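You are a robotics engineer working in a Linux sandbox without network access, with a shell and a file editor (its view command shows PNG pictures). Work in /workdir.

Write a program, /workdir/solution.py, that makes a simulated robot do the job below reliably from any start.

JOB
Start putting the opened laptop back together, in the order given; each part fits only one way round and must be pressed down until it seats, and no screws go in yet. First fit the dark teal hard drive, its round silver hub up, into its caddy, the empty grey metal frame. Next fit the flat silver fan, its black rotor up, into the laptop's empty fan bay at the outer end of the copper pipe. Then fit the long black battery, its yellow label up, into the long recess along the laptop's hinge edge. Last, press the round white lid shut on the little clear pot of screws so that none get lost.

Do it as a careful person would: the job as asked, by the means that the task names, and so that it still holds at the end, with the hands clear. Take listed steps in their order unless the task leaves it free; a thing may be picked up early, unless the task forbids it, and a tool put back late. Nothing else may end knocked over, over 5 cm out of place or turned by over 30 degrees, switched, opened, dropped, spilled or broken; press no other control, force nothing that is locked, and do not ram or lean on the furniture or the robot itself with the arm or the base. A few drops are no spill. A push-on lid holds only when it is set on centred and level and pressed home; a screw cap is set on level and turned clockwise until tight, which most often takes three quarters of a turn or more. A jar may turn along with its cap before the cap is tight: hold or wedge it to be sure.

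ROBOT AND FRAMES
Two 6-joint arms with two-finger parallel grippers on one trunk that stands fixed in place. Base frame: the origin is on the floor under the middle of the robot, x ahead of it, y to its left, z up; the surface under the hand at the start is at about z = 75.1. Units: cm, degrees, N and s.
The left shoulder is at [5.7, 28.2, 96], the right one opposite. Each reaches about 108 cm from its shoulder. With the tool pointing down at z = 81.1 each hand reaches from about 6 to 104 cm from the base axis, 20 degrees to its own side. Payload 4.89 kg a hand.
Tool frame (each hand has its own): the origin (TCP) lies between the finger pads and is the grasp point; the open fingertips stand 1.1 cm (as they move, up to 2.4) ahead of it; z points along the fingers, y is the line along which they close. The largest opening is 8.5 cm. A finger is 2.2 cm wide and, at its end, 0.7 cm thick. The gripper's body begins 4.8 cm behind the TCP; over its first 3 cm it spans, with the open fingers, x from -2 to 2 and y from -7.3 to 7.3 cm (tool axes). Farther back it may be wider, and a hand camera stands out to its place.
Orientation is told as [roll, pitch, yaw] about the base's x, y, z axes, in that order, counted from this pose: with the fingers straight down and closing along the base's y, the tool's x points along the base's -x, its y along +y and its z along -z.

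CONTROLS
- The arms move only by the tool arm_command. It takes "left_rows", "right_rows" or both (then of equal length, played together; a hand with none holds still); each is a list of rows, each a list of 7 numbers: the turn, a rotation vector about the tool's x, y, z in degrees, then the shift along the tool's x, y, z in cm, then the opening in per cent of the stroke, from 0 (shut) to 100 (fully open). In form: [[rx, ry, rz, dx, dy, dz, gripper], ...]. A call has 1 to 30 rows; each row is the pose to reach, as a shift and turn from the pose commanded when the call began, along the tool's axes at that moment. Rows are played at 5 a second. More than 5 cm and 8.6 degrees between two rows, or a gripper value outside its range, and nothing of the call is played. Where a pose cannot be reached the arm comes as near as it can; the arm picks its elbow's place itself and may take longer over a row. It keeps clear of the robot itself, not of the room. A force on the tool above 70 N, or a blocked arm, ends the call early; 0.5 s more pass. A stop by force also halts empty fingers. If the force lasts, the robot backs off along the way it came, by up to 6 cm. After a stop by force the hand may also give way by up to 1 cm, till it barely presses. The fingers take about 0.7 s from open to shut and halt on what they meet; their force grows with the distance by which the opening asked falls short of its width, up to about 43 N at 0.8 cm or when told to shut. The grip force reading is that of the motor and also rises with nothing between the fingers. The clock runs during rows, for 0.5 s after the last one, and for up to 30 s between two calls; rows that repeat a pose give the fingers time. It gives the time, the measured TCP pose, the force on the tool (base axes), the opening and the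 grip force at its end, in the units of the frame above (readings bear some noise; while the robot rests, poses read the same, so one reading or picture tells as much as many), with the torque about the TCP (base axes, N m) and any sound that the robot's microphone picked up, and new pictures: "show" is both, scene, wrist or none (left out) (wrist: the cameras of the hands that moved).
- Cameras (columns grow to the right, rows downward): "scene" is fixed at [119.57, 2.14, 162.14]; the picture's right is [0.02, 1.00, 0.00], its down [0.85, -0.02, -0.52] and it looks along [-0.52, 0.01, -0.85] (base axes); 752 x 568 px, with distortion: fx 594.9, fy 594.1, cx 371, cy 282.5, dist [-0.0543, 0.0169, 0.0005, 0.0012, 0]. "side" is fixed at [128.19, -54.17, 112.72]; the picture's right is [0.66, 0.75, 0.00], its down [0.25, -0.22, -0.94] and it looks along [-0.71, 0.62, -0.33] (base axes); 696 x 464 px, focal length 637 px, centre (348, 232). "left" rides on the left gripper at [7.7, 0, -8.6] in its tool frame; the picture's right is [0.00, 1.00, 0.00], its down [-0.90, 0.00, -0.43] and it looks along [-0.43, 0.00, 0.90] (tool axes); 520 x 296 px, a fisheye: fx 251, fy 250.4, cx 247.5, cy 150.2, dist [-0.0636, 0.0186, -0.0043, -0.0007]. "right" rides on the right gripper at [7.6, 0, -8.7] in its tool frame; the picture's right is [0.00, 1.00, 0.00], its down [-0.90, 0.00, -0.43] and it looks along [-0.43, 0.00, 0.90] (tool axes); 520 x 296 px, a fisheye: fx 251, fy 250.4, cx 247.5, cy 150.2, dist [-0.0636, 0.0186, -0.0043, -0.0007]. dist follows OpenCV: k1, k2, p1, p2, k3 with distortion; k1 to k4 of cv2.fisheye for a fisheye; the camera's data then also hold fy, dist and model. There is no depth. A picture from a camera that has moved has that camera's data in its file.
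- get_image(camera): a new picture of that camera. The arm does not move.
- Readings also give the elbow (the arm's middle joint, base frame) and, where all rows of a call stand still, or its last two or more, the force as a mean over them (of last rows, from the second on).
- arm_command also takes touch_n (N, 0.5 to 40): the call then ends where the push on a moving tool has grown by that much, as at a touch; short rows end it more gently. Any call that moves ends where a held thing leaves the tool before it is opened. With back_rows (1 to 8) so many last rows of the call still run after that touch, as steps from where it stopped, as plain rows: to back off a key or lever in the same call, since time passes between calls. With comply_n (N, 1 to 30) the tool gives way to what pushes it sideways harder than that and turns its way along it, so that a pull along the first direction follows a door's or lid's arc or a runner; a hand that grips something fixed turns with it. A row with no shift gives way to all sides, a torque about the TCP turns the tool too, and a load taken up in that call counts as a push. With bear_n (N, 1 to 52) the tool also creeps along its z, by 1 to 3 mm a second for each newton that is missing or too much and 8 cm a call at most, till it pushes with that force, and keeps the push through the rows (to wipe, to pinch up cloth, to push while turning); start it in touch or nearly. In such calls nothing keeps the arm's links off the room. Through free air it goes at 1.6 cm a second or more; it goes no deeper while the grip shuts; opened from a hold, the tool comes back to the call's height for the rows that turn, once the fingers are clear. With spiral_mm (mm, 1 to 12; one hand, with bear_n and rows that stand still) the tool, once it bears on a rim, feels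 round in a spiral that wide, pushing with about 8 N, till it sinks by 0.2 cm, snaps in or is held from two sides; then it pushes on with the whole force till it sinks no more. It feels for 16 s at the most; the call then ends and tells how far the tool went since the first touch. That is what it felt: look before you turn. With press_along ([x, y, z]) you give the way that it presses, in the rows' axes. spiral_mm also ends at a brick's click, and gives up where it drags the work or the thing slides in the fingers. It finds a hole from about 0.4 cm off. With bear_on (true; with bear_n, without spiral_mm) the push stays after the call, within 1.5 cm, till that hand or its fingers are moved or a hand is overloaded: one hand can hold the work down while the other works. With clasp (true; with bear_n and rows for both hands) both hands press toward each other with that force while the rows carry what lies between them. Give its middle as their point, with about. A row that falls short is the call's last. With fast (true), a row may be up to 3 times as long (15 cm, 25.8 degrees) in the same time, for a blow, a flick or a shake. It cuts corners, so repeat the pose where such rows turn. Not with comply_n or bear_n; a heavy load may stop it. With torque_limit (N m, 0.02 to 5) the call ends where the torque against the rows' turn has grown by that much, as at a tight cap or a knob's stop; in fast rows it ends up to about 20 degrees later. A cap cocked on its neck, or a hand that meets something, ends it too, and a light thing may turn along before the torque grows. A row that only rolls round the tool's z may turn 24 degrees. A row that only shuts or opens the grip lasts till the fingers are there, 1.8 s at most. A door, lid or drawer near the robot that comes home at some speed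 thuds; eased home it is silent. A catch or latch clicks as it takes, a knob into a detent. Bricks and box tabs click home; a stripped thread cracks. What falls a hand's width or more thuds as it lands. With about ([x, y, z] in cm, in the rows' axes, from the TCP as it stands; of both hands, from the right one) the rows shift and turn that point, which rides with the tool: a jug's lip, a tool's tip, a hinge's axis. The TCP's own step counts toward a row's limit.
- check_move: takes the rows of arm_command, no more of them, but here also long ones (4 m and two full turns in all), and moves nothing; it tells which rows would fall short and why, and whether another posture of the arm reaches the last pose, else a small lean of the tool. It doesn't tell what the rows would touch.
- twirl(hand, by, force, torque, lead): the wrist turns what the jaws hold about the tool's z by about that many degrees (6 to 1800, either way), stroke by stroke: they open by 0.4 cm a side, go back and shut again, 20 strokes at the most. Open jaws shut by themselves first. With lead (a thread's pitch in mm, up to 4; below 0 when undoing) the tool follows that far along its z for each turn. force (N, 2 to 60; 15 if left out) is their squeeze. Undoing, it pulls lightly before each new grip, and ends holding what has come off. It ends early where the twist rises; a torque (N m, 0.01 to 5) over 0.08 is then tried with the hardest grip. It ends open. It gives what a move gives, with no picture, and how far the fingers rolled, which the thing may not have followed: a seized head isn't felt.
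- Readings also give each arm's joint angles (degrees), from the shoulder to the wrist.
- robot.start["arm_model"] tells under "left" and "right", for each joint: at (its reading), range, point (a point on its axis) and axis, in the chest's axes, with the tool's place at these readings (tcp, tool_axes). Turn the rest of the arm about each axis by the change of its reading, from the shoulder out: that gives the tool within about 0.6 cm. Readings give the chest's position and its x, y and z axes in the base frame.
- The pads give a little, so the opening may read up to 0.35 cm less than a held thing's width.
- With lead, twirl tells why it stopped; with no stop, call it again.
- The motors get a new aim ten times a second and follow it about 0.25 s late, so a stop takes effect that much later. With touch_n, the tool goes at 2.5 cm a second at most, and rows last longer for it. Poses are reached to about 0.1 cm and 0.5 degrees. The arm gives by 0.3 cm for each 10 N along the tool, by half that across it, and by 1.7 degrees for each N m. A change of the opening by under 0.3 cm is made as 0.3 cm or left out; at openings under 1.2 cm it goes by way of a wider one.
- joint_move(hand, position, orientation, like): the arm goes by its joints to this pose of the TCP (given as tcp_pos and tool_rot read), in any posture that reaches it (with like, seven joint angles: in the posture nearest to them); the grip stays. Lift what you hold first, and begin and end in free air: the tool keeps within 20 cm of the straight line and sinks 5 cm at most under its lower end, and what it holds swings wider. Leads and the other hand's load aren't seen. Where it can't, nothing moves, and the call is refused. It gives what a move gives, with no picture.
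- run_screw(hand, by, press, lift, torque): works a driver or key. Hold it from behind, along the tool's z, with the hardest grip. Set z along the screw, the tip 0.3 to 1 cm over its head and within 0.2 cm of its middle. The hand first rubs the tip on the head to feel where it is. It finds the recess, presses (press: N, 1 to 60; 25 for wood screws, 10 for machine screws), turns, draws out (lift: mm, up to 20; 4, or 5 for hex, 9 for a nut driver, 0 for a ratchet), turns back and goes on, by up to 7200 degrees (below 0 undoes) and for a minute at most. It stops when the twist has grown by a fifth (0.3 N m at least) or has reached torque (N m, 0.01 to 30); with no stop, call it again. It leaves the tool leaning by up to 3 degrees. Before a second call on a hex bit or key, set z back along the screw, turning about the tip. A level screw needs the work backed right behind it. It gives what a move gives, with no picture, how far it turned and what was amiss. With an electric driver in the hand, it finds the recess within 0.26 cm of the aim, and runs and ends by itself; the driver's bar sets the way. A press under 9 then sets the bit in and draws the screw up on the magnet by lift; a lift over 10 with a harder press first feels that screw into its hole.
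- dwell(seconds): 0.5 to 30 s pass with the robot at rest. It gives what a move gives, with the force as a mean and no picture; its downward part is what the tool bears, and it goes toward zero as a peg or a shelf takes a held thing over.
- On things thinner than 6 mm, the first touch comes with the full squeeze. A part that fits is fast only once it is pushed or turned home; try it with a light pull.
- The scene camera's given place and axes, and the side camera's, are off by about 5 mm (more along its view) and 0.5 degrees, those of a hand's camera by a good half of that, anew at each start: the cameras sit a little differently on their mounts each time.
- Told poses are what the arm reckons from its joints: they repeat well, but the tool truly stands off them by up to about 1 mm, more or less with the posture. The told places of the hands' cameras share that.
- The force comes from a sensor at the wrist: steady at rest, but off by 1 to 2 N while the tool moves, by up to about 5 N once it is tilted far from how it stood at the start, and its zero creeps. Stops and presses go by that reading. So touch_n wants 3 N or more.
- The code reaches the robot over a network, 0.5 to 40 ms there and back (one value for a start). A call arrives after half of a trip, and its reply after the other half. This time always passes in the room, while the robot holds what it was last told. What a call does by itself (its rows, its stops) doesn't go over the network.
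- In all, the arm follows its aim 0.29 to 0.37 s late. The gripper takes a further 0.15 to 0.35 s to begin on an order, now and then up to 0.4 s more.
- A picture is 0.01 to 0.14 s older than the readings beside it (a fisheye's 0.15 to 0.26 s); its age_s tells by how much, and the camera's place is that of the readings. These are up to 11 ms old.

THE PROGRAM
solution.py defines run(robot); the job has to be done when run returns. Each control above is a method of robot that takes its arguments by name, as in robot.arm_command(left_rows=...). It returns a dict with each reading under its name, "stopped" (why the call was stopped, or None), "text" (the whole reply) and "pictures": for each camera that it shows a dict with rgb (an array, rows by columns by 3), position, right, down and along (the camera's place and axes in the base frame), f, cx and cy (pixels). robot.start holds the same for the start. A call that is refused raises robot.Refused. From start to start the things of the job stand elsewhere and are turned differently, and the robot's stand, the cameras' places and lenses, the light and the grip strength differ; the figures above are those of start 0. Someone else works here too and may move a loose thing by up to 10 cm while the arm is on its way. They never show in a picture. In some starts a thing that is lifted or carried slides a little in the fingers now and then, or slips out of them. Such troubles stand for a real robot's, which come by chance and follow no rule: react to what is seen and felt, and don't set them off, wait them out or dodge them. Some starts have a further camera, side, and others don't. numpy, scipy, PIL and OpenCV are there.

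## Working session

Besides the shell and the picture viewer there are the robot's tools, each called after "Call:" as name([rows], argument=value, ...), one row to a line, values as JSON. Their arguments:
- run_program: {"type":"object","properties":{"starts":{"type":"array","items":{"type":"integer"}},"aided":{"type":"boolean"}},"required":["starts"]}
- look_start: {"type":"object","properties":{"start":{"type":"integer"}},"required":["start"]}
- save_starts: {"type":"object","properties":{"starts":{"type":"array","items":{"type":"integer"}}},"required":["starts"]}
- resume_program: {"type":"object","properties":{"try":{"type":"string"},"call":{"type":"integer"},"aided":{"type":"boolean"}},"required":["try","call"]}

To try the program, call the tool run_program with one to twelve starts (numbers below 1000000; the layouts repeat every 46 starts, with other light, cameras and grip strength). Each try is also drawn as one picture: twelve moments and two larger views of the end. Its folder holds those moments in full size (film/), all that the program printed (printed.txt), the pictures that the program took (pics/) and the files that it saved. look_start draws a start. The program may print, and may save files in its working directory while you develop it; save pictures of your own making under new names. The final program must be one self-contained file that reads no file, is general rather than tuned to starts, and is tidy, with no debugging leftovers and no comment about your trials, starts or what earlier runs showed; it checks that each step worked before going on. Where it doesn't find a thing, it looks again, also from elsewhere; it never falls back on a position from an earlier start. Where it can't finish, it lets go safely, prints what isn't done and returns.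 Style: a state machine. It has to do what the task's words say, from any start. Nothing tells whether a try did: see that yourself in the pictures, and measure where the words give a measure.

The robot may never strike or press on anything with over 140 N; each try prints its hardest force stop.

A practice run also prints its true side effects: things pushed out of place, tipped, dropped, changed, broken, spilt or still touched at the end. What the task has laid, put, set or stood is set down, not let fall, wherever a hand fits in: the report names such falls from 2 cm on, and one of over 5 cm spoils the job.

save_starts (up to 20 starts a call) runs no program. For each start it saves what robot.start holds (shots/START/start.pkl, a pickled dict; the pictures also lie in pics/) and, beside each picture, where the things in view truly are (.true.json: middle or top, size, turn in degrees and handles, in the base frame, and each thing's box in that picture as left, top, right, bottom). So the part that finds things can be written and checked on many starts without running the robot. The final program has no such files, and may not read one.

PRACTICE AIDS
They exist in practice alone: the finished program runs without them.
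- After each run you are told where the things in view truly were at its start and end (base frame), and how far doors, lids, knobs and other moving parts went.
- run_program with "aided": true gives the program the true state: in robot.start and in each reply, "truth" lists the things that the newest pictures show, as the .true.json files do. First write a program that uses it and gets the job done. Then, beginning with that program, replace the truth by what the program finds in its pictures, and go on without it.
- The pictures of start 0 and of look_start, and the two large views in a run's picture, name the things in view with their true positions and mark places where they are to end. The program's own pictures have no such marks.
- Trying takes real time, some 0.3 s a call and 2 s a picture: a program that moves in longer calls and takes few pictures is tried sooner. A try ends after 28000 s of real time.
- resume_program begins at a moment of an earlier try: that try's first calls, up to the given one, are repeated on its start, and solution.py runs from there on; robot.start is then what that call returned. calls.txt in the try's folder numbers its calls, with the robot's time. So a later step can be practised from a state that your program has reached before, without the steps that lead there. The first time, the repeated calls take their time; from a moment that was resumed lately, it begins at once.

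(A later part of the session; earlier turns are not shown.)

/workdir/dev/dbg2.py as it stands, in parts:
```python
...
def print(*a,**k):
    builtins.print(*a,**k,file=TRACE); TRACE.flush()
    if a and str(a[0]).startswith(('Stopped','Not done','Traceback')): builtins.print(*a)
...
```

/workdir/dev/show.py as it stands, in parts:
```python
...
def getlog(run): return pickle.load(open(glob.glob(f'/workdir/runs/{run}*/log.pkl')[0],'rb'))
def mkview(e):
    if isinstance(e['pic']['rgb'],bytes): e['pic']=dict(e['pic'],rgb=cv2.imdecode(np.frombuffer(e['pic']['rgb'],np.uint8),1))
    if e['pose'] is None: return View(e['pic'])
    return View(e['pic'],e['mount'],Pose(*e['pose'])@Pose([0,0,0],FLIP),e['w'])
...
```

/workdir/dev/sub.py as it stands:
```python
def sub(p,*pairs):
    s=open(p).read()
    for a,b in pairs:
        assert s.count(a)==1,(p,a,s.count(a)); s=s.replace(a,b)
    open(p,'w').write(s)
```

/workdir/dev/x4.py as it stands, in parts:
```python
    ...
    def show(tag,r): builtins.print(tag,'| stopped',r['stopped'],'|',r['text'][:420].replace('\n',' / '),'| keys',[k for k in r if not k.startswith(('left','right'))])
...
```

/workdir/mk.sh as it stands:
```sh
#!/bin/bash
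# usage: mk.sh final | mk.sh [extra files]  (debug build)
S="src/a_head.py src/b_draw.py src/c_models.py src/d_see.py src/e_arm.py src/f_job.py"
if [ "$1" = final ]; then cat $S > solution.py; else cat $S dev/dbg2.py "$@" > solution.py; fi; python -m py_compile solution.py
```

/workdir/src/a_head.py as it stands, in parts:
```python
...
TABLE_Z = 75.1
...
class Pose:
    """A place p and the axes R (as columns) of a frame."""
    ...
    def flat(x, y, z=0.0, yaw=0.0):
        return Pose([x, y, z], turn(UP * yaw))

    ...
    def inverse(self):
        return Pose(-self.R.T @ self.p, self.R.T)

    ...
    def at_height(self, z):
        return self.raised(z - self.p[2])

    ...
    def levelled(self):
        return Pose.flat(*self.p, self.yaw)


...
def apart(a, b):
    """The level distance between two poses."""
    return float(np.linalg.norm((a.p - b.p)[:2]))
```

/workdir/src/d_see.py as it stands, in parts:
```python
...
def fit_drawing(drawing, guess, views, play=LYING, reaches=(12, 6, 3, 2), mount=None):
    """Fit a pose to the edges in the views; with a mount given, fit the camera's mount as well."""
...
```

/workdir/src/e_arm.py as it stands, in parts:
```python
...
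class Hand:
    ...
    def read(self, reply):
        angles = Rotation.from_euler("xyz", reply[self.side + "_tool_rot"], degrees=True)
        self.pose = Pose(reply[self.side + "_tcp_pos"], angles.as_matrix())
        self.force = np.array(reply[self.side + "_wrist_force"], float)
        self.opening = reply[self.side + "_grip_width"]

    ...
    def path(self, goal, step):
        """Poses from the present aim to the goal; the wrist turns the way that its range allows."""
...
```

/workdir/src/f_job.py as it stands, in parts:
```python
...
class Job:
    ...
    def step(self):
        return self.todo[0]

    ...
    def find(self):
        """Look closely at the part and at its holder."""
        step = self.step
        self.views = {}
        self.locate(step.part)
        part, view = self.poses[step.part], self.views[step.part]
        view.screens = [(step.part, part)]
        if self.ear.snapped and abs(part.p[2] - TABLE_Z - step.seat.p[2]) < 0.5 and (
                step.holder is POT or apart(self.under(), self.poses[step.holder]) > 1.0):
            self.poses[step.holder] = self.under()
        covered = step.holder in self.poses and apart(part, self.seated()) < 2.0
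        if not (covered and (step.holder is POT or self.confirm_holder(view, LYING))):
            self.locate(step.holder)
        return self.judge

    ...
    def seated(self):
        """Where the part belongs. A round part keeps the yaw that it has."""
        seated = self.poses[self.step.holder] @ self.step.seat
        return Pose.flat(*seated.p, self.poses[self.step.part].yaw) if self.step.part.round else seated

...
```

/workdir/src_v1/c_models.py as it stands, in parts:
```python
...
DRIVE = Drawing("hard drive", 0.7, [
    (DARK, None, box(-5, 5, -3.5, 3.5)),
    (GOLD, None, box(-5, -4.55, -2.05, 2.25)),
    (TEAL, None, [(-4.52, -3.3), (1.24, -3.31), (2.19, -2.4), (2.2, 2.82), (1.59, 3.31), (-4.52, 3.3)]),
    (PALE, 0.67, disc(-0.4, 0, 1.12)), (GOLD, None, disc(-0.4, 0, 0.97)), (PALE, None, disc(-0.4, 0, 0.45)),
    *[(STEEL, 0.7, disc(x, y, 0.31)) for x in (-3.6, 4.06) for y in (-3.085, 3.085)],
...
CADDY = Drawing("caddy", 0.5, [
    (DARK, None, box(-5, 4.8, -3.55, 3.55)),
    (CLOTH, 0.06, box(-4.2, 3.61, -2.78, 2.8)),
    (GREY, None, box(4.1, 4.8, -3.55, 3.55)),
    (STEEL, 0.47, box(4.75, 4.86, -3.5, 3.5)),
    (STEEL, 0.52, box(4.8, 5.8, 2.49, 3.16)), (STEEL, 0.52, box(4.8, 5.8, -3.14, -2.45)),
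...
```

```bash
cd /workdir && cat dev/vis.py | head -30; cat > tmp/t1.py <<'EOF'
import sys; sys.argv=['x']
__name__='m'
exec(open('/workdir/dev/show.py').read())
seat=Pose.flat(-.55,.01,.06)
# false positives: caddy hints on a drive lying on the bare table; and the lost case
for run in ['021_start101','021_start63','021_start93','021_start95','021_start98','021_start99','021_start100','021_start83','021_start69']:
    L=getlog(run)
    for i,e in enumerate(L[:30]):
        f=[x for x in e['fits'] if x[0]=='hard drive']
        if not f or e['w']<8.3: continue
        v=mkview(e); part=Pose(f[0][1],f[0][2]); v.screens=[(DRIVE,part)]
        under=(part@seat.inverse()).levelled().at_height(TABLE_Z)
        ss=[fit_drawing(CADDY,under@Pose.flat(x,0),[v]) for x in (0,1.2,-1.2,2.4,-2.4)]
        print(run,i,np.round(part.p,1),[(round(s.fit,2),round(s.shown,2),round((under.inverse()@s.pose).p[0],2)) for s in ss])
EOF
python tmp/t1.py
```

```text
import sys,pickle,json,time,glob; sys.path.insert(0,'/workdir/dev')
for f in ('a_head','b_draw','c_models','d_see'): exec(open(f'/workdir/src/{f}.py').read())
import viz
def truths(k):
    T={}
    for f in glob.glob(f'/workdir/shots/{k}/pics/*.true.json'):
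        for t in json.load(open(f))['things']: T[t['name']]=t
    P={}
    def add(d,n,dy=0):
        if n in T: P[d.name]=Pose.flat(*T[n]['centre'][:2],75.1,T[n].get('yaw',0)+dy)
    add(DRIVE,'hard drive');add(CADDY,'drive caddy');add(BATTERY,'laptop battery',180);add(POT,'screw pot');add(LID,'screw pot lid');add(LAPTOP,'opened laptop',180)
    if 'fan rotor' in T: P['fan']=Pose.flat(*T['fan rotor']['centre'][:2],75.1,T.get('laptop fan',{}).get('yaw',-90))
    elif 'hard drive' in P: P['fan']=Pose.flat(*(P['hard drive'].p+[12,-2,0]),-90)
    return P
def overlay(view,d,pose,f=2,col=(255,0,255),im=None):
    if im is None: im=np.ascontiguousarray(viz.up(viz.gam(view.rgb),f))
    P=pose(d.points); px=view.project(P); sh=view.shows(P)
    for (u,v),s in zip(px,sh):
        u,v=int(round((u+.5)*f-.5)),int(round((v+.5)*f-.5))
        if 0<=u<im.shape[1] and 0<=v<im.shape[0]: im[v,u]=col if s else (0,128,255)
    return im
021_start101 4 [74.  18.  75.1] [(0.14, 0.71, np.float64(0.12)), (0.13, 0.78, np.float64(1.55)), (0.18, 0.55, np.float64(-0.8)), (0.11, 0.79, np.float64(2.11)), (0.15, 0.51, np.float64(-2.5))]
021_start101 16 [ 82.  -15.9  75.3] [(0.7, 0.46, np.float64(-0.44)), (0.4, 0.65, np.float64(1.14)), (0.7, 0.46, np.float64(-0.44)), (0.37, 0.68, np.float64(2.25)), (0.36, 0.53, np.float64(-3.32))]
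021_start63 4 [84.  18.  75.1] [(0.19, 0.71, np.float64(0.07)), (0.12, 0.77, np.float64(1.46)), (0.16, 0.55, np.float64(-0.91)), (0.12, 0.78, np.float64(1.93)), (0.17, 0.52, np.float64(-2.53))]
021_start63 10 [84.1 12.  75.1] [(0.15, 0.65, np.float64(-0.16)), (0.13, 0.74, np.float64(1.25)), (0.18, 0.55, np.float64(-0.98)), (0.11, 0.81, np.float64(3.02)), (0.21, 0.55, np.float64(-1.98))]
021_start63 22 [93.  -6.3 75.3] [(0.87, 0.44, np.float64(-0.38)), (0.5, 0.59, np.float64(1.47)), (0.77, 0.41, np.float64(-1.15)), (0.35, 0.66, np.float64(2.73)), (0.58, 0.5, np.float64(-2.11))]
021_start63 24 [92.8 -6.4 75.1] [(0.87, 0.66, np.float64(-0.05)), (0.87, 0.66, np.float64(-0.05)), (0.72, 0.58, np.float64(-1.24)), (0.42, 0.8, np.float64(2.75)), (0.54, 0.6, np.float64(-2.95))]
021_start93 4 [84.  13.  75.1] [(0.18, 0.71, np.float64(0.22)), (0.15, 0.77, np.float64(1.46)), (0.2, 0.52, np.float64(-0.92)), (0.15, 0.79, np.float64(1.95)), (0.18, 0.5, np.float64(-2.48))]
021_start93 12 [87.4 -1.  75.1] [(0.84, 0.64, np.float64(-0.22)), (0.49, 0.78, np.float64(1.39)), (0.84, 0.64, np.float64(-0.22)), (0.51, 0.79, np.float64(1.85)), (0.7, 0.52, np.float64(-1.51))]
021_start93 14 [87.4 -1.1 75.1] [(0.77, 0.71, np.float64(0.01)), (0.41, 0.78, np.float64(1.32)), (0.59, 0.53, np.float64(-1.24)), (0.43, 0.79, np.float64(2.03)), (0.59, 0.53, np.float64(-1.24))]
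021_start95 4 [84.  22.9 75.1] [(0.16, 0.71, np.float64(0.24)), (0.11, 0.76, np.float64(1.39)), (0.18, 0.55, np.float64(-0.71)), (0.12, 0.79, np.float64(2.44)), (0.17, 0.5, np.float64(-2.49))]
021_start95 10 [83.9  8.9 75.1] [(0.09, 0.61, np.float64(-0.31)), (0.07, 0.77, np.float64(1.47)), (0.11, 0.55, np.float64(-1.05)), (0.04, 0.77, np.float64(2.14)), (0.09, 0.58, np.float64(-2.49))]
021_start95 21 [90.5 -3.4 75.1] [(0.65, 0.71, np.float64(-0.18)), (0.33, 0.79, np.float64(1.53)), (0.5, 0.56, np.float64(-0.98)), (0.32, 0.79, np.float64(2.37)), (0.56, 0.58, np.float64(-2.83))]
021_start95 23 [90.7 -3.3 75.1] [(0.57, 0.71, np.float64(0.07)), (0.3, 0.79, np.float64(1.42)), (0.41, 0.55, np.float64(-1.25)), (0.33, 0.78, np.float64(2.56)), (0.35, 0.58, np.float64(-2.57))]
021_start98 4 [79.  18.  75.1] [(0.16, 0.71, np.float64(0.2)), (0.12, 0.71, np.float64(0.91)), (0.17, 0.55, np.float64(-0.86)), (0.12, 0.79, np.float64(2.18)), (0.13, 0.56, np.float64(-2.6))]
021_start98 10 [78.3 -4.2 75.7] [(0.14, 0.45, np.float64(0.4)), (0.14, 0.48, np.float64(1.14)), (0.08, 0.36, np.float64(-0.75)), (0.09, 0.48, np.float64(2.73)), (0.07, 0.42, np.float64(-2.53))]
021_start98 18 [83.1 -3.1 75.1] [(0.83, 0.71, np.float64(0.1)), (0.5, 0.76, np.float64(1.18)), (0.64, 0.55, np.float64(-1.17)), (0.45, 0.75, np.float64(2.18)), (0.52, 0.58, np.float64(-2.47))]
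021_start98 20 [83.1 -3.2 75.1] [(0.7, 0.71, np.float64(0.03)), (0.35, 0.75, np.float64(1.22)), (0.48, 0.54, np.float64(-1.23)), (0.3, 0.73, np.float64(2.28)), (0.36, 0.59, np.float64(-2.93))]
021_start99 4 [74.  12.9 75.1] [(0.16, 0.71, np.float64(0.12)), (0.14, 0.78, np.float64(1.81)), (0.19, 0.55, np.float64(-0.88)), (0.13, 0.79, np.float64(2.21)), (0.16, 0.55, np.float64(-2.63))]
021_start99 15 [ 79.1 -18.1  75.3] [(0.72, 0.49, np.float64(-0.24)), (0.38, 0.56, np.float64(1.31)), (0.53, 0.42, np.float64(-0.94)), (0.36, 0.55, np.float64(1.82)), (0.48, 0.4, np.float64(-1.52))]
021_start99 17 [ 79.2 -17.9  75.1] [(0.94, 0.71, np.float64(0.02)), (0.56, 0.72, np.float64(1.43)), (0.72, 0.53, np.float64(-1.24)), (0.56, 0.71, np.float64(1.87)), (0.58, 0.58, np.float64(-2.47))]
021_start100 4 [74.  18.  75.1] [(0.16, 0.71, np.float64(0.2)), (0.12, 0.77, np.float64(1.5)), (0.16, 0.54, np.float64(-0.94)), (0.13, 0.79, np.float64(1.94)), (0.17, 0.53, np.float64(-1.99))]
021_start100 10 [72.9 12.1 75.1] [(0.12, 0.54, np.float64(-0.25)), (0.13, 0.61, np.float64(1.09)), (0.18, 0.49, np.float64(-1.29)), (0.12, 0.65, np.float64(2.23)), (0.14, 0.5, np.float64(-2.75))]
021_start100 11 [72.9 12.1 75.1] [(0.16, 0.57, np.float64(-0.29)), (0.14, 0.71, np.float64(1.12)), (0.18, 0.52, np.float64(-0.97)), (0.14, 0.77, np.float64(2.24)), (0.17, 0.52, np.float64(-2.46))]
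021_start100 16 [72.9 12.1 75.1] [(0.16, 0.6, np.float64(-0.26)), (0.13, 0.71, np.float64(1.15)), (0.17, 0.48, np.float64(-1.36)), (0.12, 0.77, np.float64(2.06)), (0.13, 0.53, np.float64(-2.3))]
021_start100 24 [ 69.4 -18.6  75.3] [(0.88, 0.59, np.float64(-0.24)), (0.45, 0.63, np.float64(1.64)), (0.66, 0.45, np.float64(-0.74)), (0.39, 0.61, np.float64(2.28)), (0.52, 0.49, np.float64(-2.06))]
021_start100 26 [ 69.5 -19.   75.1] [(0.95, 0.71, np.float64(0.06)), (0.55, 0.76, np.float64(1.54)), (0.71, 0.54, np.float64(-1.24)), (0.51, 0.74, np.float64(2.43)), (0.45, 0.61, np.float64(-4.33))]
021_start83 4 [79.  23.1 75.1] [(0.11, 0.71, np.float64(0.22)), (0.11, 0.76, np.float64(1.42)), (0.12, 0.55, np.float64(-0.88)), (0.07, 0.79, np.float64(2.03)), (0.13, 0.57, np.float64(-2.32))]
021_start83 10 [79.1 15.2 75.1] [(0.1, 0.58, np.float64(-0.47)), (0.11, 0.71, np.float64(0.86)), (0.11, 0.58, np.float64(-0.69)), (0.06, 0.79, np.float64(2.48)), (0.11, 0.59, np.float64(-2.48))]
021_start83 19 [80.  14.1 75.1] [(0.18, 0.64, np.float64(-0.47)), (0.07, 0.77, np.float64(1.7)), (0.12, 0.55, np.float64(-1.49)), (0.09, 0.74, np.float64(2.48)), (0.16, 0.64, np.float64(-3.44))]
021_start83 20 [80.  14.1 75.1] [(0.09, 0.6, np.float64(-0.61)), (0.07, 0.82, np.float64(2.05)), (0.16, 0.55, np.float64(-1.4)), (0.09, 0.83, np.float64(2.41)), (0.11, 0.6, np.float64(-2.16))]
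021_start83 28 [93.  -1.1 75.1] [(0.69, 0.71, np.float64(-0.14)), (0.34, 0.78, np.float64(0.91)), (0.47, 0.53, np.float64(-1.41)), (0.29, 0.79, np.float64(2.36)), (0.33, 0.61, np.float64(-3.93))]
021_start69 4 [79.  18.  75.1] [(0.19, 0.71, np.float64(0.21)), (0.17, 0.71, np.float64(0.96)), (0.22, 0.54, np.float64(-0.7)), (0.18, 0.79, np.float64(1.97)), (0.17, 0.49, np.float64(-2.6))]
021_start69 10 [78.9 18.  75.1] [(0.19, 0.58, np.float64(-0.16)), (0.16, 0.71, np.float64(1.36)), (0.2, 0.57, np.float64(-1.24)), (0.16, 0.78, np.float64(1.92)), (0.15, 0.58, np.float64(-1.77))]
021_start69 16 [78.9  6.  75.1] [(0.09, 0.56, np.float64(-0.38)), (0.08, 0.78, np.float64(1.58)), (0.14, 0.53, np.float64(-2.14)), (0.07, 0.78, np.float64(1.96)), (0.13, 0.52, np.float64(-2.2))]
```

```bash
cd /workdir && cat > tmp/e2.py <<'EOF'
import sys; sys.path.insert(0,'dev')
from sub import sub
sub('src/f_job.py',
('''        covered = step.holder in self.poses and apart(part, self.seated()) < 2.0
''','''        covered = step.holder is not CADDY and step.holder in self.poses and apart(part, self.seated()) < 2.0
'''))
EOF
python tmp/e2.py && ./mk.sh
```

```text
(no output)
```

Call:
run_program(starts=[69,83,101,102,105,106,107,108,110,111])

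```text
start 69: the program ran to its end; ended at 676 s after 414 calls; force stops 0; side effects: none; picture: runs/022_start69/film.png
truly, at the start (base frame, cm): drive caddy middle [92.4, -5.5, 75.4], turned 121.0 degrees; opened laptop middle [49.6, 13.3, 76.5], turned -89.0 degrees; screw pot middle [60.3, -9.0, 76.1], turned -90.0 degrees; 4 GB memory module middle [55.9, 21.2, 76.6], turned -89.0 degrees; screw pot lid middle [57.0, -18.0, 75.4], turned -90.0 degrees; copper heat sink middle [47.3, 24.5, 76.6], turned -89.0 degrees; steel parts dish middle [90.0, 33.0, 76.6], turned -90.0 degrees; hard drive middle [79.0, 18.0, 75.4], turned 0.0 degrees; toothbrush middle [54.9, -8.3, 75.8], turned 23.0 degrees; solid state drive middle [75.5, -33.0, 75.4], turned -98.0 degrees; laptop battery middle [68.6, 11.4, 75.5], turned -90.0 degrees; wireless card middle [46.8, 18.1, 76.7], turned -89.0 degrees; wireless card screw middle [45.3, 18.0, 76.6], turned -89.0 degrees; laptop screen lid middle [49.7, 13.3, 75.3], turned to -0.0 degrees (shut 0.0, open 130.0); 8 GB memory module middle [82.0, -40.0, 75.2], turned -78.0 degrees; fan rotor middle [91.0, 16.0, 75.4], turned to 0.0 degrees (shut 0.0, open 360.0)
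truly, at the end (base frame, cm): drive caddy middle [89.9, -6.8, 75.4], turned 121.0 degrees; opened laptop middle [49.6, 13.3, 76.5], turned -89.0 degrees; screw pot middle [60.3, -9.0, 76.1], turned -90.0 degrees; copper heat sink middle [47.3, 24.5, 76.6], turned -89.0 degrees; laptop fan middle [44.2, 24.3, 76.5], turned -89.0 degrees; fan rotor middle [43.6, 24.5, 76.5], turned to 0.2 degrees (shut 0.0, open 360.0); 4 GB memory module middle [55.9, 21.2, 76.6], turned -89.0 degrees; wireless card middle [46.8, 18.1, 76.7], turned -89.0 degrees; screw pot lid middle [57.0, -18.0, 75.4], turned -90.0 degrees; laptop battery middle [39.9, 12.8, 76.6], turned -84.0 degrees; laptop screen lid middle [49.7, 13.3, 75.3], turned to -0.0 degrees (shut 0.0, open 130.0)
truly, parts that move: laptop screen lid turns from 0 (shut) to 130 (open) degrees: -0 at the start, -0 to -0 on the way, -0 at the end; fan rotor turns from 0 (shut) to 360 (open) degrees: 0 at the start, 0 to 0.2 on the way, 0.2 at the end
Stopped: too many tries to pick the battery
Not done: fit the battery into its recess
Not done: press the lid shut on the pot of screws
hard drive f SLIDE f p ASIDE g f p SLIP f p c l g f P f fan f p c l g f battery f p c SLIP f p SLIP f p c l SLIP f p SLIP f p g f p g f p g f p g f p g f p g f p g f p g f

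start 83: the program ran to its end; ended at 413 s after 274 calls; force stops 0; side effects: none; picture: runs/022_start83/film.png
truly, at the start (base frame, cm): drive caddy middle [93.1, -1.6, 75.4], turned -146.0 degrees; opened laptop middle [51.4, 22.6, 76.5], turned -94.0 degrees; screw pot middle [60.3, -4.0, 76.1], turned -90.0 degrees; screw pot lid middle [57.0, -13.0, 75.4], turned -90.0 degrees; 4 GB memory module middle [58.4, 29.8, 76.6], turned -94.0 degrees; solid state drive middle [75.5, -28.0, 75.4], turned -98.0 degrees; copper heat sink middle [50.2, 33.9, 76.6], turned -94.0 degrees; toothbrush middle [54.9, -3.3, 75.8], turned 23.0 degrees; wireless card middle [49.1, 27.6, 76.7], turned -94.0 degrees; laptop screen lid middle [51.5, 22.6, 75.3], turned to -0.0 degrees (shut 0.0, open 130.0); 8 GB memory module middle [82.0, -35.0, 75.2], turned -78.0 degrees; laptop battery middle [68.6, 16.4, 75.5], turned -90.0 degrees; hard drive middle [79.0, 23.0, 75.4], turned 0.0 degrees; laptop charging plug middle [96.5, -23.9, 75.5], turned 0.0 degrees; steel parts dish middle [90.0, 38.0, 76.6], turned -90.0 degrees
truly, at the end (base frame, cm): drive caddy middle [92.7, -1.4, 75.4], turned -147.0 degrees; opened laptop middle [51.4, 22.6, 76.5], turned -94.0 degrees; screw pot middle [60.4, -4.0, 76.1], turned -90.0 degrees; copper heat sink middle [50.2, 33.9, 76.6], turned -94.0 degrees; laptop fan middle [47.0, 34.0, 76.5], turned -94.0 degrees; fan rotor middle [46.5, 34.3, 76.5], turned to 0.1 degrees (shut 0.0, open 360.0); wireless card middle [49.0, 27.5, 76.7], turned -94.0 degrees; 4 GB memory module middle [58.4, 29.8, 76.6], turned -94.0 degrees; laptop battery middle [40.7, 22.7, 76.6], turned -94.0 degrees; laptop screen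 lid middle [51.5, 22.6, 75.3], turned to -0.0 degrees (shut 0.0, open 130.0); laptop charger cord middle [74.3, -67.2, 77.6]
truly, parts that move: laptop screen lid turns from 0 (shut) to 130 (open) degrees: -0 at the start, -0 to -0 on the way, -0 at the end; fan rotor turns from 0 (shut) to 360 (open) degrees: 0 at the start, 0 to 0.1 on the way, 0.1 at the end
hard drive f p ASIDE g f p c l g f P f fan f p c l g f battery f p c l g f lid f p c l l g f

start 101: the program ran to its end; ended at 548 s after 348 calls; force stops 2, the hardest at 124 N; side effects: none; picture: runs/022_start101/film.png
truly, at the start (base frame, cm): drive caddy middle [79.4, -14.8, 75.4], turned -120.0 degrees; opened laptop middle [44.6, 13.3, 76.5], turned -89.0 degrees; screw pot middle [55.3, -9.0, 76.1], turned -90.0 degrees; 4 GB memory module middle [50.9, 21.2, 76.6], turned -89.0 degrees; solid state drive middle [70.5, -33.0, 75.4], turned -98.0 degrees; copper heat sink middle [42.3, 24.5, 76.6], turned -89.0 degrees; 8 GB memory module middle [77.0, -40.0, 75.2], turned -78.0 degrees; wireless card middle [41.8, 18.1, 76.7], turned -89.0 degrees; laptop screen lid middle [44.7, 13.3, 75.3], turned to -0.0 degrees (shut 0.0, open 130.0); laptop charging plug middle [91.5, -28.9, 75.5], turned 0.0 degrees; laptop battery middle [63.6, 11.4, 75.5], turned -90.0 degrees; hard drive middle [74.0, 18.0, 75.4], turned 0.0 degrees; screw pot lid middle [52.0, -18.0, 75.4], turned -90.0 degrees; charger lead middle [92.9, -49.9, 75.3]; small cross-head screwdriver middle [100.0, -31.7, 75.8], turned -90.0 degrees; toothbrush middle [49.9, -8.3, 75.8], turned 23.0 degrees
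truly, at the end (base frame, cm): drive caddy middle [79.7, -15.0, 75.4], turned -120.0 degrees; opened laptop middle [44.6, 13.3, 76.5], turned -89.0 degrees; screw pot middle [55.3, -9.0, 76.1], turned -90.0 degrees; copper heat sink middle [42.3, 24.4, 76.6], turned -89.0 degrees; laptop fan middle [39.1, 24.3, 76.5], turned -89.0 degrees; fan rotor middle [38.6, 24.5, 76.5], turned to 0.1 degrees (shut 0.0, open 360.0); 4 GB memory module middle [50.8, 21.2, 76.6], turned -89.0 degrees; wireless card middle [41.8, 18.1, 76.7], turned -89.0 degrees; solid state drive middle [70.5, -33.0, 75.4], turned -98.0 degrees; laptop charger cord middle [69.3, -72.2, 77.6]; 8 GB memory module middle [77.0, -40.0, 75.2], turned -78.0 degrees; laptop screen lid middle [44.7, 13.3, 75.3], turned to -0.0 degrees (shut 0.0, open 130.0); laptop battery middle [33.9, 12.4, 76.6], turned -89.0 degrees
truly, parts that move: laptop screen lid turns from 0 (shut) to 130 (open) degrees: -0 at the start, -0 to -0 on the way, -0 at the end; erase button slides from 0 (shut) to 2 (open) mm: -0 at the start, -0 to -0 on the way, -0 at the end; fan rotor turns from 0 (shut) to 360 (open) degrees: 0 at the start, 0 to 0.1 on the way, 0.1 at the end
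hard drive f p c l g f P f fan f p c l g f battery f p SLIP f p SLIP f p SLIP f p SLIP f p c l g f lid f p c l g f

start 102: the program ran to its end; ended at 583 s after 392 calls; force stops 0; side effects: none; picture: runs/022_start102/film.png
truly, at the start (base frame, cm): drive caddy middle [78.8, -19.5, 75.4], turned 22.0 degrees; opened laptop middle [49.6, 8.3, 76.5], turned -89.0 degrees; screw pot middle [60.3, -14.0, 76.1], turned -90.0 degrees; 4 GB memory module middle [55.9, 16.2, 76.6], turned -89.0 degrees; wireless card middle [46.8, 13.1, 76.7], turned -89.0 degrees; copper heat sink middle [47.3, 19.5, 76.6], turned -89.0 degrees; laptop screen lid middle [49.7, 8.3, 75.3], turned to -0.0 degrees (shut 0.0, open 130.0); laptop battery middle [68.6, 6.4, 75.5], turned -90.0 degrees; hard drive middle [79.0, 13.0, 75.4], turned 0.0 degrees; toothbrush middle [54.9, -13.3, 75.8], turned 23.0 degrees; laptop charger cord middle [74.3, -77.2, 77.6]
truly, at the end (base frame, cm): drive caddy middle [78.7, -19.1, 75.4], turned 23.0 degrees; opened laptop middle [49.6, 8.3, 76.5], turned -89.0 degrees; screw pot middle [60.5, -13.9, 76.1], turned -90.0 degrees; copper heat sink middle [47.3, 19.5, 76.6], turned -89.0 degrees; laptop fan middle [44.2, 19.3, 76.5], turned -88.0 degrees; fan rotor middle [43.6, 19.5, 76.5], turned to -0.3 degrees (shut 0.0, open 360.0); solid state drive middle [75.5, -38.0, 75.4], turned -98.0 degrees; 4 GB memory module middle [55.9, 16.2, 76.6], turned -89.0 degrees; wireless card middle [46.8, 13.1, 76.7], turned -89.0 degrees
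truly, parts that move: laptop screen lid turns from 0 (shut) to 130 (open) degrees: -0 at the start, -0 to -0 on the way, -0 at the end; fan rotor turns from 0 (shut) to 360 (open) degrees: 0 at the start, -0.3 to 0.1 on the way, -0.3 at the end
hard drive f p SLIP f p c l g f P f fan f p c SLIP f p c SLIP f p c l g pop f battery f p c l pop g f hard drive f P f fan f P f battery f P f lid f p c l g f

start 105: the program ran to its end; ended at 416 s after 283 calls; force stops 0; side effects: none; picture: runs/022_start105/film.png
truly, at the start (base frame, cm): drive caddy middle [77.2, -5.9, 75.4], turned -7.0 degrees; opened laptop middle [54.6, 18.3, 76.5], turned -89.0 degrees; screw pot middle [65.3, -4.0, 76.1], turned -90.0 degrees; copper heat sink middle [52.3, 29.5, 76.6], turned -89.0 degrees; wireless card middle [51.8, 23.1, 76.7], turned -89.0 degrees; screw pot lid middle [62.0, -13.0, 75.4], turned -90.0 degrees; 4 GB memory module middle [60.9, 26.2, 76.6], turned -89.0 degrees; laptop screen lid middle [54.7, 18.3, 75.3], turned to -0.0 degrees (shut 0.0, open 130.0); toothbrush middle [59.9, -3.3, 75.8], turned 23.0 degrees; solid state drive middle [80.5, -28.0, 75.4], turned -98.0 degrees; laptop battery middle [73.6, 16.4, 75.5], turned -90.0 degrees; hard drive middle [84.0, 23.0, 75.4], turned 0.0 degrees; 8 GB memory module middle [87.0, -35.0, 75.2], turned -78.0 degrees
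truly, at the end (base frame, cm): drive caddy middle [77.3, -5.5, 75.4], turned -7.0 degrees; opened laptop middle [54.6, 18.3, 76.5], turned -89.0 degrees; screw pot middle [65.4, -4.0, 76.1], turned -90.0 degrees; copper heat sink middle [52.3, 29.4, 76.6], turned -89.0 degrees; laptop fan middle [49.2, 29.3, 76.5], turned -88.0 degrees; fan rotor middle [48.6, 29.5, 76.5], turned to 0.0 degrees (shut 0.0, open 360.0); wireless card middle [51.8, 23.0, 76.7], turned -89.0 degrees; 4 GB memory module middle [60.9, 26.2, 76.6], turned -89.0 degrees; laptop battery middle [44.0, 17.4, 76.6], turned -89.0 degrees; laptop screen lid middle [54.7, 18.3, 75.3], turned to -0.0 degrees (shut 0.0, open 130.0)
truly, parts that move: laptop screen lid turns from 0 (shut) to 130 (open) degrees: -0 at the start, -0 to -0 on the way, -0 at the end; fan rotor turns from 0 (shut) to 360 (open) degrees: 0 at the start, 0 to 0 on the way, 0 at the end
hard drive f p c l g f P f fan f SLIDE f p SLIP f p c l g pop f P f battery f p c l g f lid f p c l g f

start 106: the program ran to its end; ended at 400 s after 271 calls; force stops 0; side effects: none; picture: runs/022_start106/film.png
truly, at the start (base frame, cm): drive caddy middle [90.2, -19.7, 75.4], turned -136.0 degrees; opened laptop middle [49.6, 8.3, 76.5], turned -89.0 degrees; screw pot middle [60.3, -14.0, 76.1], turned -90.0 degrees; 4 GB memory module middle [55.9, 16.2, 76.6], turned -89.0 degrees; laptop battery middle [68.6, 6.4, 75.5], turned -90.0 degrees; wireless card middle [46.8, 13.1, 76.7], turned -89.0 degrees; copper heat sink middle [47.3, 19.5, 76.6], turned -89.0 degrees; hard drive middle [79.0, 13.0, 75.4], turned 0.0 degrees; solid state drive middle [75.5, -38.0, 75.4], turned -98.0 degrees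; laptop screen lid middle [49.7, 8.3, 75.3], turned to -0.0 degrees (shut 0.0, open 130.0); screw pot lid middle [57.0, -23.0, 75.4], turned -90.0 degrees; 8 GB memory module middle [82.0, -45.0, 75.2], turned -78.0 degrees; toothbrush middle [54.9, -13.3, 75.8], turned 23.0 degrees; steel parts dish middle [90.0, 28.0, 76.6], turned -90.0 degrees; fan rotor middle [91.0, 11.0, 75.4], turned to 0.0 degrees (shut 0.0, open 360.0); laptop fan middle [91.6, 10.8, 75.4], turned -90.0 degrees
truly, at the end (base frame, cm): drive caddy middle [89.8, -19.4, 75.4], turned -136.0 degrees; opened laptop middle [49.6, 8.3, 76.5], turned -89.0 degrees; screw pot middle [60.3, -14.1, 76.1], turned -90.0 degrees; copper heat sink middle [47.3, 19.5, 76.6], turned -89.0 degrees; laptop fan middle [44.2, 19.3, 76.5], turned -89.0 degrees; fan rotor middle [43.6, 19.5, 76.5], turned to -0.0 degrees (shut 0.0, open 360.0); solid state drive middle [75.5, -38.0, 75.4], turned -98.0 degrees; 4 GB memory module middle [55.9, 16.2, 76.6], turned -89.0 degrees; wireless card middle [46.8, 13.1, 76.7], turned -89.0 degrees
truly, parts that move: laptop screen lid turns from 0 (shut) to 130 (open) degrees: -0 at the start, -0 to -0 on the way, -0 at the end; fan rotor turns from 0 (shut) to 360 (open) degrees: 0 at the start, 0 to 0 on the way, -0 at the end
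hard drive f p SLIP f p c l g f P f fan f p c l g pop f P f battery f p c l g f lid f p c l g f

start 107: the program ran to its end; ended at 429 s after 286 calls; force stops 0; side effects: none; picture: runs/022_start107/film.png
truly, at the start (base frame, cm): drive caddy middle [88.6, -2.4, 75.4], turned 128.0 degrees; opened laptop middle [54.6, 8.3, 76.5], turned -89.0 degrees; screw pot middle [65.3, -14.0, 76.1], turned -90.0 degrees; toothbrush middle [59.9, -13.3, 75.8], turned 23.0 degrees; screw pot lid middle [62.0, -23.0, 75.4], turned -90.0 degrees; 4 GB memory module middle [60.9, 16.2, 76.6], turned -89.0 degrees; copper heat sink middle [52.3, 19.5, 76.6], turned -89.0 degrees; steel parts dish middle [95.0, 28.0, 76.6], turned -90.0 degrees; hard drive middle [84.0, 13.0, 75.4], turned 0.0 degrees; laptop screen lid middle [54.7, 8.3, 75.3], turned to -0.0 degrees (shut 0.0, open 130.0); wireless card middle [51.8, 13.1, 76.7], turned -89.0 degrees; laptop battery middle [73.6, 6.4, 75.5], turned -90.0 degrees; solid state drive middle [80.5, -38.0, 75.4], turned -98.0 degrees; fan rotor middle [96.0, 11.0, 75.4], turned to 0.0 degrees (shut 0.0, open 360.0); laptop fan middle [96.6, 10.8, 75.4], turned -90.0 degrees; cleaning cloth middle [108.5, 24.2, 75.1], its own corners [[100.5, 28.1, 75.1], [100.7, 28.1, 75.2], [116.5, 27.6, 75.2], [116.4, 27.8, 75.1]], 54% lying open
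truly, at the end (base frame, cm): drive caddy middle [88.5, -2.6, 75.4], turned 126.0 degrees; opened laptop middle [54.6, 8.3, 76.5], turned -89.0 degrees; screw pot middle [65.3, -14.0, 76.1], turned -90.0 degrees; copper heat sink middle [52.3, 19.5, 76.6], turned -89.0 degrees; laptop fan middle [49.2, 19.3, 76.5], turned -88.0 degrees; fan rotor middle [48.6, 19.5, 76.5], turned to 0.1 degrees (shut 0.0, open 360.0); wireless card middle [51.8, 13.1, 76.7], turned -89.0 degrees
truly, parts that move: laptop screen lid turns from 0 (shut) to 130 (open) degrees: -0 at the start, -0 to -0 on the way, -0 at the end; fan rotor turns from 0 (shut) to 360 (open) degrees: 0 at the start, 0 to 0.1 on the way, 0.1 at the end
hard drive f p c SLIP f p c l g f P f fan f SLIDE f p c l g f battery f p c l g f lid f p c l g f

start 108: the program ran to its end; ended at 501 s after 326 calls; force stops 0; side effects: none; picture: runs/022_start108/film.png
truly, at the start (base frame, cm): drive caddy middle [84.9, -3.1, 75.4], turned 131.0 degrees; opened laptop middle [49.6, 13.3, 76.5], turned -89.0 degrees; screw pot middle [60.3, -9.0, 76.1], turned -90.0 degrees; 4 GB memory module middle [55.9, 21.2, 76.6], turned -89.0 degrees; wireless card middle [46.8, 18.1, 76.7], turned -89.0 degrees; copper heat sink middle [47.3, 24.5, 76.6], turned -89.0 degrees; screw pot lid middle [57.0, -18.0, 75.4], turned -90.0 degrees; laptop screen lid middle [49.7, 13.3, 75.3], turned to -0.0 degrees (shut 0.0, open 130.0); laptop battery middle [68.6, 11.4, 75.5], turned -90.0 degrees; solid state drive middle [75.5, -33.0, 75.4], turned -98.0 degrees; toothbrush middle [54.9, -8.3, 75.8], turned 23.0 degrees; hard drive middle [79.0, 18.0, 75.4], turned 0.0 degrees; 8 GB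 memory module middle [82.0, -40.0, 75.2], turned -78.0 degrees
truly, at the end (base frame, cm): drive caddy middle [84.4, -3.3, 75.4], turned 131.0 degrees; opened laptop middle [49.6, 13.3, 76.5], turned -89.0 degrees; screw pot middle [60.3, -9.0, 76.1], turned -90.0 degrees; copper heat sink middle [47.3, 24.5, 76.6], turned -89.0 degrees; laptop fan middle [44.2, 24.3, 76.5], turned -89.0 degrees; fan rotor middle [43.6, 24.5, 76.5], turned to 0.1 degrees (shut 0.0, open 360.0); 4 GB memory module middle [55.9, 21.2, 76.6], turned -89.0 degrees; wireless card middle [46.8, 18.1, 76.7], turned -89.0 degrees; laptop battery middle [39.0, 12.5, 76.6], turned -89.0 degrees; solid state drive middle [75.5, -33.0, 75.4], turned -98.0 degrees; laptop screen lid middle [49.7, 13.3, 75.3], turned to -0.0 degrees (shut 0.0, open 130.0); laptop charger cord middle [74.3, -72.2, 77.6]
truly, parts that move: laptop screen lid turns from 0 (shut) to 130 (open) degrees: -0 at the start, -0 to -0 on the way, -0 at the end; fan rotor turns from 0 (shut) to 360 (open) degrees: 0 at the start, 0 to 0.1 on the way, 0.1 at the end
hard drive f p c l g f P f fan f p c SLIP f p c l g f battery f p c SLIP f SLIDE f p c l g f lid f p c l g f

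start 110: the program ran to its end; ended at 365 s after 235 calls; force stops 0; side effects: none; picture: runs/022_start110/film.png
truly, at the start (base frame, cm): drive caddy middle [84.1, -12.8, 75.4], turned 9.0 degrees; opened laptop middle [44.6, 13.3, 76.5], turned -89.0 degrees; screw pot middle [55.3, -9.0, 76.1], turned -90.0 degrees; screw pot lid middle [52.0, -18.0, 75.4], turned -90.0 degrees; toothbrush middle [49.9, -8.3, 75.8], turned 23.0 degrees; steel parts dish middle [85.0, 33.0, 76.6], turned -90.0 degrees; solid state drive middle [70.5, -33.0, 75.4], turned -98.0 degrees; hard drive middle [74.0, 18.0, 75.4], turned 0.0 degrees; 4 GB memory module middle [50.9, 21.2, 76.6], turned -89.0 degrees; laptop battery middle [63.6, 11.4, 75.5], turned -90.0 degrees; fan rotor middle [86.0, 16.0, 75.4], turned to 0.0 degrees (shut 0.0, open 360.0); copper heat sink middle [42.3, 24.5, 76.6], turned -89.0 degrees; laptop fan middle [86.6, 15.8, 75.4], turned -90.0 degrees; 8 GB memory module middle [77.0, -40.0, 75.2], turned -78.0 degrees; wireless card middle [41.8, 18.1, 76.7], turned -89.0 degrees; cleaning cloth middle [98.5, 29.2, 75.1], its own corners [[90.5, 33.1, 75.1], [90.7, 33.1, 75.2], [106.5, 32.7, 75.2], [106.4, 32.8, 75.1]], 54% lying open
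truly, at the end (base frame, cm): drive caddy middle [84.3, -13.3, 75.4], turned 8.0 degrees; opened laptop middle [44.6, 13.4, 76.5], turned -89.0 degrees; screw pot middle [55.4, -9.0, 76.1], turned -90.0 degrees; copper heat sink middle [42.3, 24.5, 76.6], turned -89.0 degrees; laptop fan middle [39.1, 24.4, 76.5], turned -89.0 degrees; fan rotor middle [38.6, 24.5, 76.5], turned to 0.0 degrees (shut 0.0, open 360.0); 4 GB memory module middle [50.8, 21.3, 76.6], turned -89.0 degrees; wireless card middle [41.8, 18.1, 76.7], turned -89.0 degrees; solid state drive middle [70.5, -33.0, 75.4], turned -98.0 degrees; laptop charger cord middle [69.3, -72.2, 77.6]; 8 GB memory module middle [77.0, -40.0, 75.2], turned -78.0 degrees; laptop screen lid middle [44.7, 13.4, 75.3], turned to -0.0 degrees (shut 0.0, open 130.0); laptop battery middle [33.9, 12.5, 76.6], turned -89.0 degrees
truly, parts that move: fan rotor turns from 0 (shut) to 360 (open) degrees: 0 at the start, 0 to 0 on the way, 0 at the end; laptop screen lid turns from 0 (shut) to 130 (open) degrees: -0 at the start, -0 to -0 on the way, -0 at the end
hard drive f p c l g f P f fan f p c l g f battery f p c l g f lid f p c l g f

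start 111: the program ran to its end; ended at 453 s after 307 calls; force stops 0; side effects: none; picture: runs/022_start111/film.png
truly, at the start (base frame, cm): drive caddy middle [79.0, -1.4, 75.4], turned 151.0 degrees; opened laptop middle [44.6, 18.3, 76.5], turned -89.0 degrees; screw pot middle [55.3, -4.0, 76.1], turned -90.0 degrees; screw pot lid middle [52.0, -13.0, 75.4], turned -90.0 degrees; hard drive middle [74.0, 23.0, 75.4], turned 0.0 degrees; steel parts dish middle [85.0, 38.0, 76.6], turned -90.0 degrees; toothbrush middle [49.9, -3.3, 75.8], turned 23.0 degrees; laptop battery middle [63.6, 16.4, 75.5], turned -90.0 degrees; 4 GB memory module middle [50.9, 26.2, 76.6], turned -89.0 degrees; fan rotor middle [86.0, 21.0, 75.4], turned to 0.0 degrees (shut 0.0, open 360.0); laptop fan middle [86.6, 20.8, 75.4], turned -90.0 degrees; solid state drive middle [70.5, -28.0, 75.4], turned -98.0 degrees; heat sink screw middle [45.4, 29.3, 76.7], turned -89.0 degrees; heat sink screw middle [45.3, 24.2, 76.7], turned -89.0 degrees; copper heat sink middle [42.3, 29.5, 76.6], turned -89.0 degrees; cleaning cloth middle [98.5, 34.2, 75.1], its own corners [[90.5, 38.1, 75.1], [90.7, 38.1, 75.2], [106.5, 37.7, 75.2], [106.4, 37.8, 75.1]], 54% lying open
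truly, at the end (base frame, cm): drive caddy middle [78.5, -1.7, 75.4], turned 151.0 degrees; opened laptop middle [44.6, 18.3, 76.5], turned -89.0 degrees; screw pot middle [55.4, -4.0, 76.1], turned -90.0 degrees; copper heat sink middle [42.3, 29.4, 76.6], turned -89.0 degrees; laptop fan middle [39.1, 29.3, 76.5], turned -89.0 degrees; fan rotor middle [38.5, 29.5, 76.5], turned to 0.0 degrees (shut 0.0, open 360.0); 4 GB memory module middle [50.8, 26.2, 76.6], turned -89.0 degrees; wireless card middle [41.8, 23.0, 76.7], turned -89.0 degrees; laptop charger cord middle [69.3, -67.2, 77.6]; laptop screen lid middle [44.7, 18.3, 75.3], turned to -0.0 degrees (shut 0.0, open 130.0); laptop battery middle [33.9, 17.4, 76.6], turned -89.0 degrees; solid state drive middle [70.5, -28.0, 75.4], turned -98.0 degrees
truly, parts that move: fan rotor turns from 0 (shut) to 360 (open) degrees: 0 at the start, 0 to 0 on the way, 0 at the end; laptop screen lid turns from 0 (shut) to 130 (open) degrees: -0 at the start, -0 to -0 on the way, -0 at the end
hard drive f p SLIP f p c SLIP f p SLIP f p c l g f P f fan f p c l g f battery f p c l g f lid f p c l g f
```

```bash
cd /workdir; awk '/FIND battery/{p=1} p' runs/022_start101/trace.txt | cut -c1-210 | head -64
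```

```text
t232 c142 FIND battery [left] 
     v31 REC battery (63.71 11.41 75.10 | 90.05 t0.0) fit 1.00 shown 1.00 [1.0, 1.0, 1.0, 1.0, 0.19, 0.18, 1.0, 1.0, 0.26]
     v32 laptop (44.63 13.33 75.10 | 91.18 t0.0) fit 0.92 shown 1.30 moved 0.03 [ 0.12  0.3   0.1   0.04  0.2  -0.08]
t251 c154 JUDGE battery [left] miss (-1.68 -29.69 -1.12 | -1.13 t0.0) snapped False
t251 c154 PLAN battery [left] 
t251 c154 PICK battery [left] left 180 0 spare 24.3 9.8 aside None
     v35 battery (63.71 11.41 75.10 | 89.95 t0.0) fit 1.00 shown 0.87 moved 0.00 
     feel True off goal (-0.02 0.03 0.42 | 0.15 t0.4) tip 0.06 F [-0.3  0.5  0.5] w 4.41
     v36 battery (63.71 11.42 75.10 | 89.93 t0.0) fit 1.00 shown 0.72 moved 0.01 
     v37 HELD (-0.05 -0.01 -2.54 | 179.98 t0.4) [1.0, 1.0, 0.89, 0.88]
      >> t270 STOP stopped in row 5 (left hand): the force on the tool passed its limit at 124 N (the readings are from
t272 c166 LET_GO battery [left] held (-0.05 -0.01 -2.54 | 179.98 t0.4) w 2.39 miss (-1.65 -29.38 1.27 | -1.10 t0.7)
t275 c168 FIND battery [left] 
     v38 REC battery (63.59 11.39 75.10 | 90.99 t0.0) fit 1.00 shown 1.00 [0.86, 1.0, 1.0, 0.27, 0.23, 1.0, 1.0, 0.31]
     v39 laptop (44.63 13.33 75.10 | 91.16 t0.0) fit 0.91 shown 1.28 moved 0.00 [ 0.12  0.3   0.09  0.04  0.22 -0.06]
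t293 c180 JUDGE battery [left] miss (-1.70 -29.56 -1.12 | -0.16 t0.0) snapped False
t293 c180 PLAN battery [left] 
t293 c180 PICK battery [left] left 180 0 spare 24.5 9.8 aside None
     v42 battery (63.58 11.41 75.10 | 90.94 t0.0) fit 1.00 shown 0.81 moved 0.02 
     feel True off goal (0.00 -0.01 0.41 | -0.04 t0.0) tip 0.06 F [0.2 0.  0.7] w 4.43
     v43 battery (63.55 11.42 75.10 | 90.98 t0.0) fit 1.00 shown 0.73 moved 0.03 
     v44 HELD (0.03 0.04 -2.52 | -179.99 t0.0) [1.0, 1.0, 0.89, 0.88]
      >> t315 STOP stopped in row 4 (left hand): the held thing left the tool; the commanded pose is now the measured o
t316 c194 LET_GO battery [left] held (0.03 0.04 -2.52 | -179.99 t0.0) w 2.12 miss (-1.66 -29.54 1.75 | -0.15 t0.0)
t320 c196 FIND battery [left] 
     v45 REC battery (62.83 11.40 75.10 | 90.78 t0.0) fit 1.00 shown 1.00 [0.07, 1.0, 1.0, 0.27, 0.26, 1.0, 1.0, 0.09]
     v46 laptop (44.63 13.34 75.10 | 91.28 t0.0) fit 0.92 shown 1.30 moved 0.01 [ 0.12  0.31  0.09  0.06  0.26 -0.16]
t338 c208 JUDGE battery [left] miss (-1.72 -28.80 -1.12 | -0.49 t0.0) snapped False
t338 c208 PLAN battery [left] 
t338 c208 PICK battery [left] left 180 0 spare 24.5 9.8 aside None
     v49 battery (62.82 11.40 75.10 | 90.87 t0.0) fit 1.00 shown 0.87 moved 0.01 
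     feel True off goal (0.02 -0.02 0.38 | -0.17 t0.1) tip 0.03 F [-0.2  0.7  0.8] w 4.43
     v50 battery (62.82 11.40 75.10 | 90.89 t0.0) fit 1.00 shown 0.72 moved 0.00 
     v51 HELD (-0.04 0.00 -2.58 | -179.87 t0.5) [1.0, 1.0, 0.89, 0.87]
      >> t357 STOP stopped in row 5 (left hand): the held thing left the tool; the commanded pose is now the measured o
t358 c220 LET_GO battery [left] held (-0.04 0.00 -2.58 | -179.87 t0.5) w 2.25 miss (-1.70 -28.84 1.75 | -0.35 t0.1)
t362 c222 FIND battery [left] 
     v52 REC battery (62.58 11.39 75.10 | 90.70 t0.0) fit 1.00 shown 1.00 [0.07, 1.0, 1.0, 0.24, 0.23, 1.0, 1.0, 0.31]
     v53 laptop (44.63 13.34 75.10 | 91.10 t0.0) fit 0.91 shown 1.30 moved 0.01 [ 0.14  0.3   0.12  0.04  0.17 -0.03]
t380 c234 JUDGE battery [left] miss (-1.67 -28.56 -1.12 | -0.40 t0.0) snapped False
t380 c234 PLAN battery [left] 
t380 c234 PICK battery [left] left 180 0 spare 24.5 9.7 aside None
     v56 battery (62.56 11.39 75.10 | 90.49 t0.0) fit 1.00 shown 0.85 moved 0.02 
     feel True off goal (0.04 -0.02 0.39 | -0.29 t0.0) tip 0.04 F [-0.3  0.3  0.6] w 4.37
     v57 battery (62.58 11.40 75.10 | 90.57 t0.0) fit 1.00 shown 0.71 moved 0.03 
     v58 HELD (-0.04 0.02 -2.51 | 179.96 t0.1) [1.0, 1.0, 0.89, 0.88]
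      >> t401 STOP stopped in row 2 (left hand): the force on the tool passed its limit at 70 N (the readings are from 
t402 c248 LET_GO battery [left] held (-0.04 0.02 -2.51 | 179.96 t0.1) w 2.29 miss (-1.71 -28.53 -0.28 | -0.84 t0.0)
t406 c250 FIND battery [left] 
     v59 REC battery (61.77 11.41 75.10 | 90.18 t0.0) fit 1.00 shown 1.00 [0.14, 1.0, 1.0, 0.24, 0.21, 1.0, 1.0, 0.12]
     v60 laptop (44.62 13.34 75.10 | 91.04 t0.0) fit 0.91 shown 1.26 moved 0.01 [0.16 0.3  0.11 0.03 0.12 0.02]
t426 c263 JUDGE battery [left] miss (-1.61 -27.76 -1.12 | -0.86 t0.0) snapped False
t426 c263 PLAN battery [left] 
t426 c263 PICK battery [left] left 180 0 spare 24.4 9.7 aside None
     v63 battery (61.78 11.43 75.10 | 90.06 t0.0) fit 1.00 shown 0.81 moved 0.02 
     feel True off goal (-0.00 -0.02 0.39 | -0.06 t0.1) tip 0.04 F [0.2 0.5 0.7] w 4.37
     v64 battery (61.79 11.41 75.10 | 90.06 t0.0) fit 1.00 shown 0.71 moved 0.02 
     v65 HELD (0.01 0.02 -2.55 | 179.98 t0.1) [1.0, 1.0, 0.89, 0.88]
t447 c276 CARRY battery [left] held (0.01 0.02 -2.55 | 179.98 t0.1) w 3.19
     v66 HELD (0.00 -0.00 -2.56 | 180.00 t0.1) [1.0, 1.0, 0.89, 0.88]
     v67 HELD (-0.00 -0.04 -2.56 | 179.91 t0.1) [0.99, 1.0, 0.89, 0.87]
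     v67 laptop (44.66 13.36 75.10 | 91.03 t0.0) fit 0.82 shown 0.10 moved 0.05 
t451 c280 LOWER battery [left] held (-0.00 -0.04 -2.56 | 179.91 t0.1) w 3.19
     v68 HELD (-0.01 -0.01 -2.56 | 179.91 t0.1) [0.97, 1.0, 0.89, 0.87]
```

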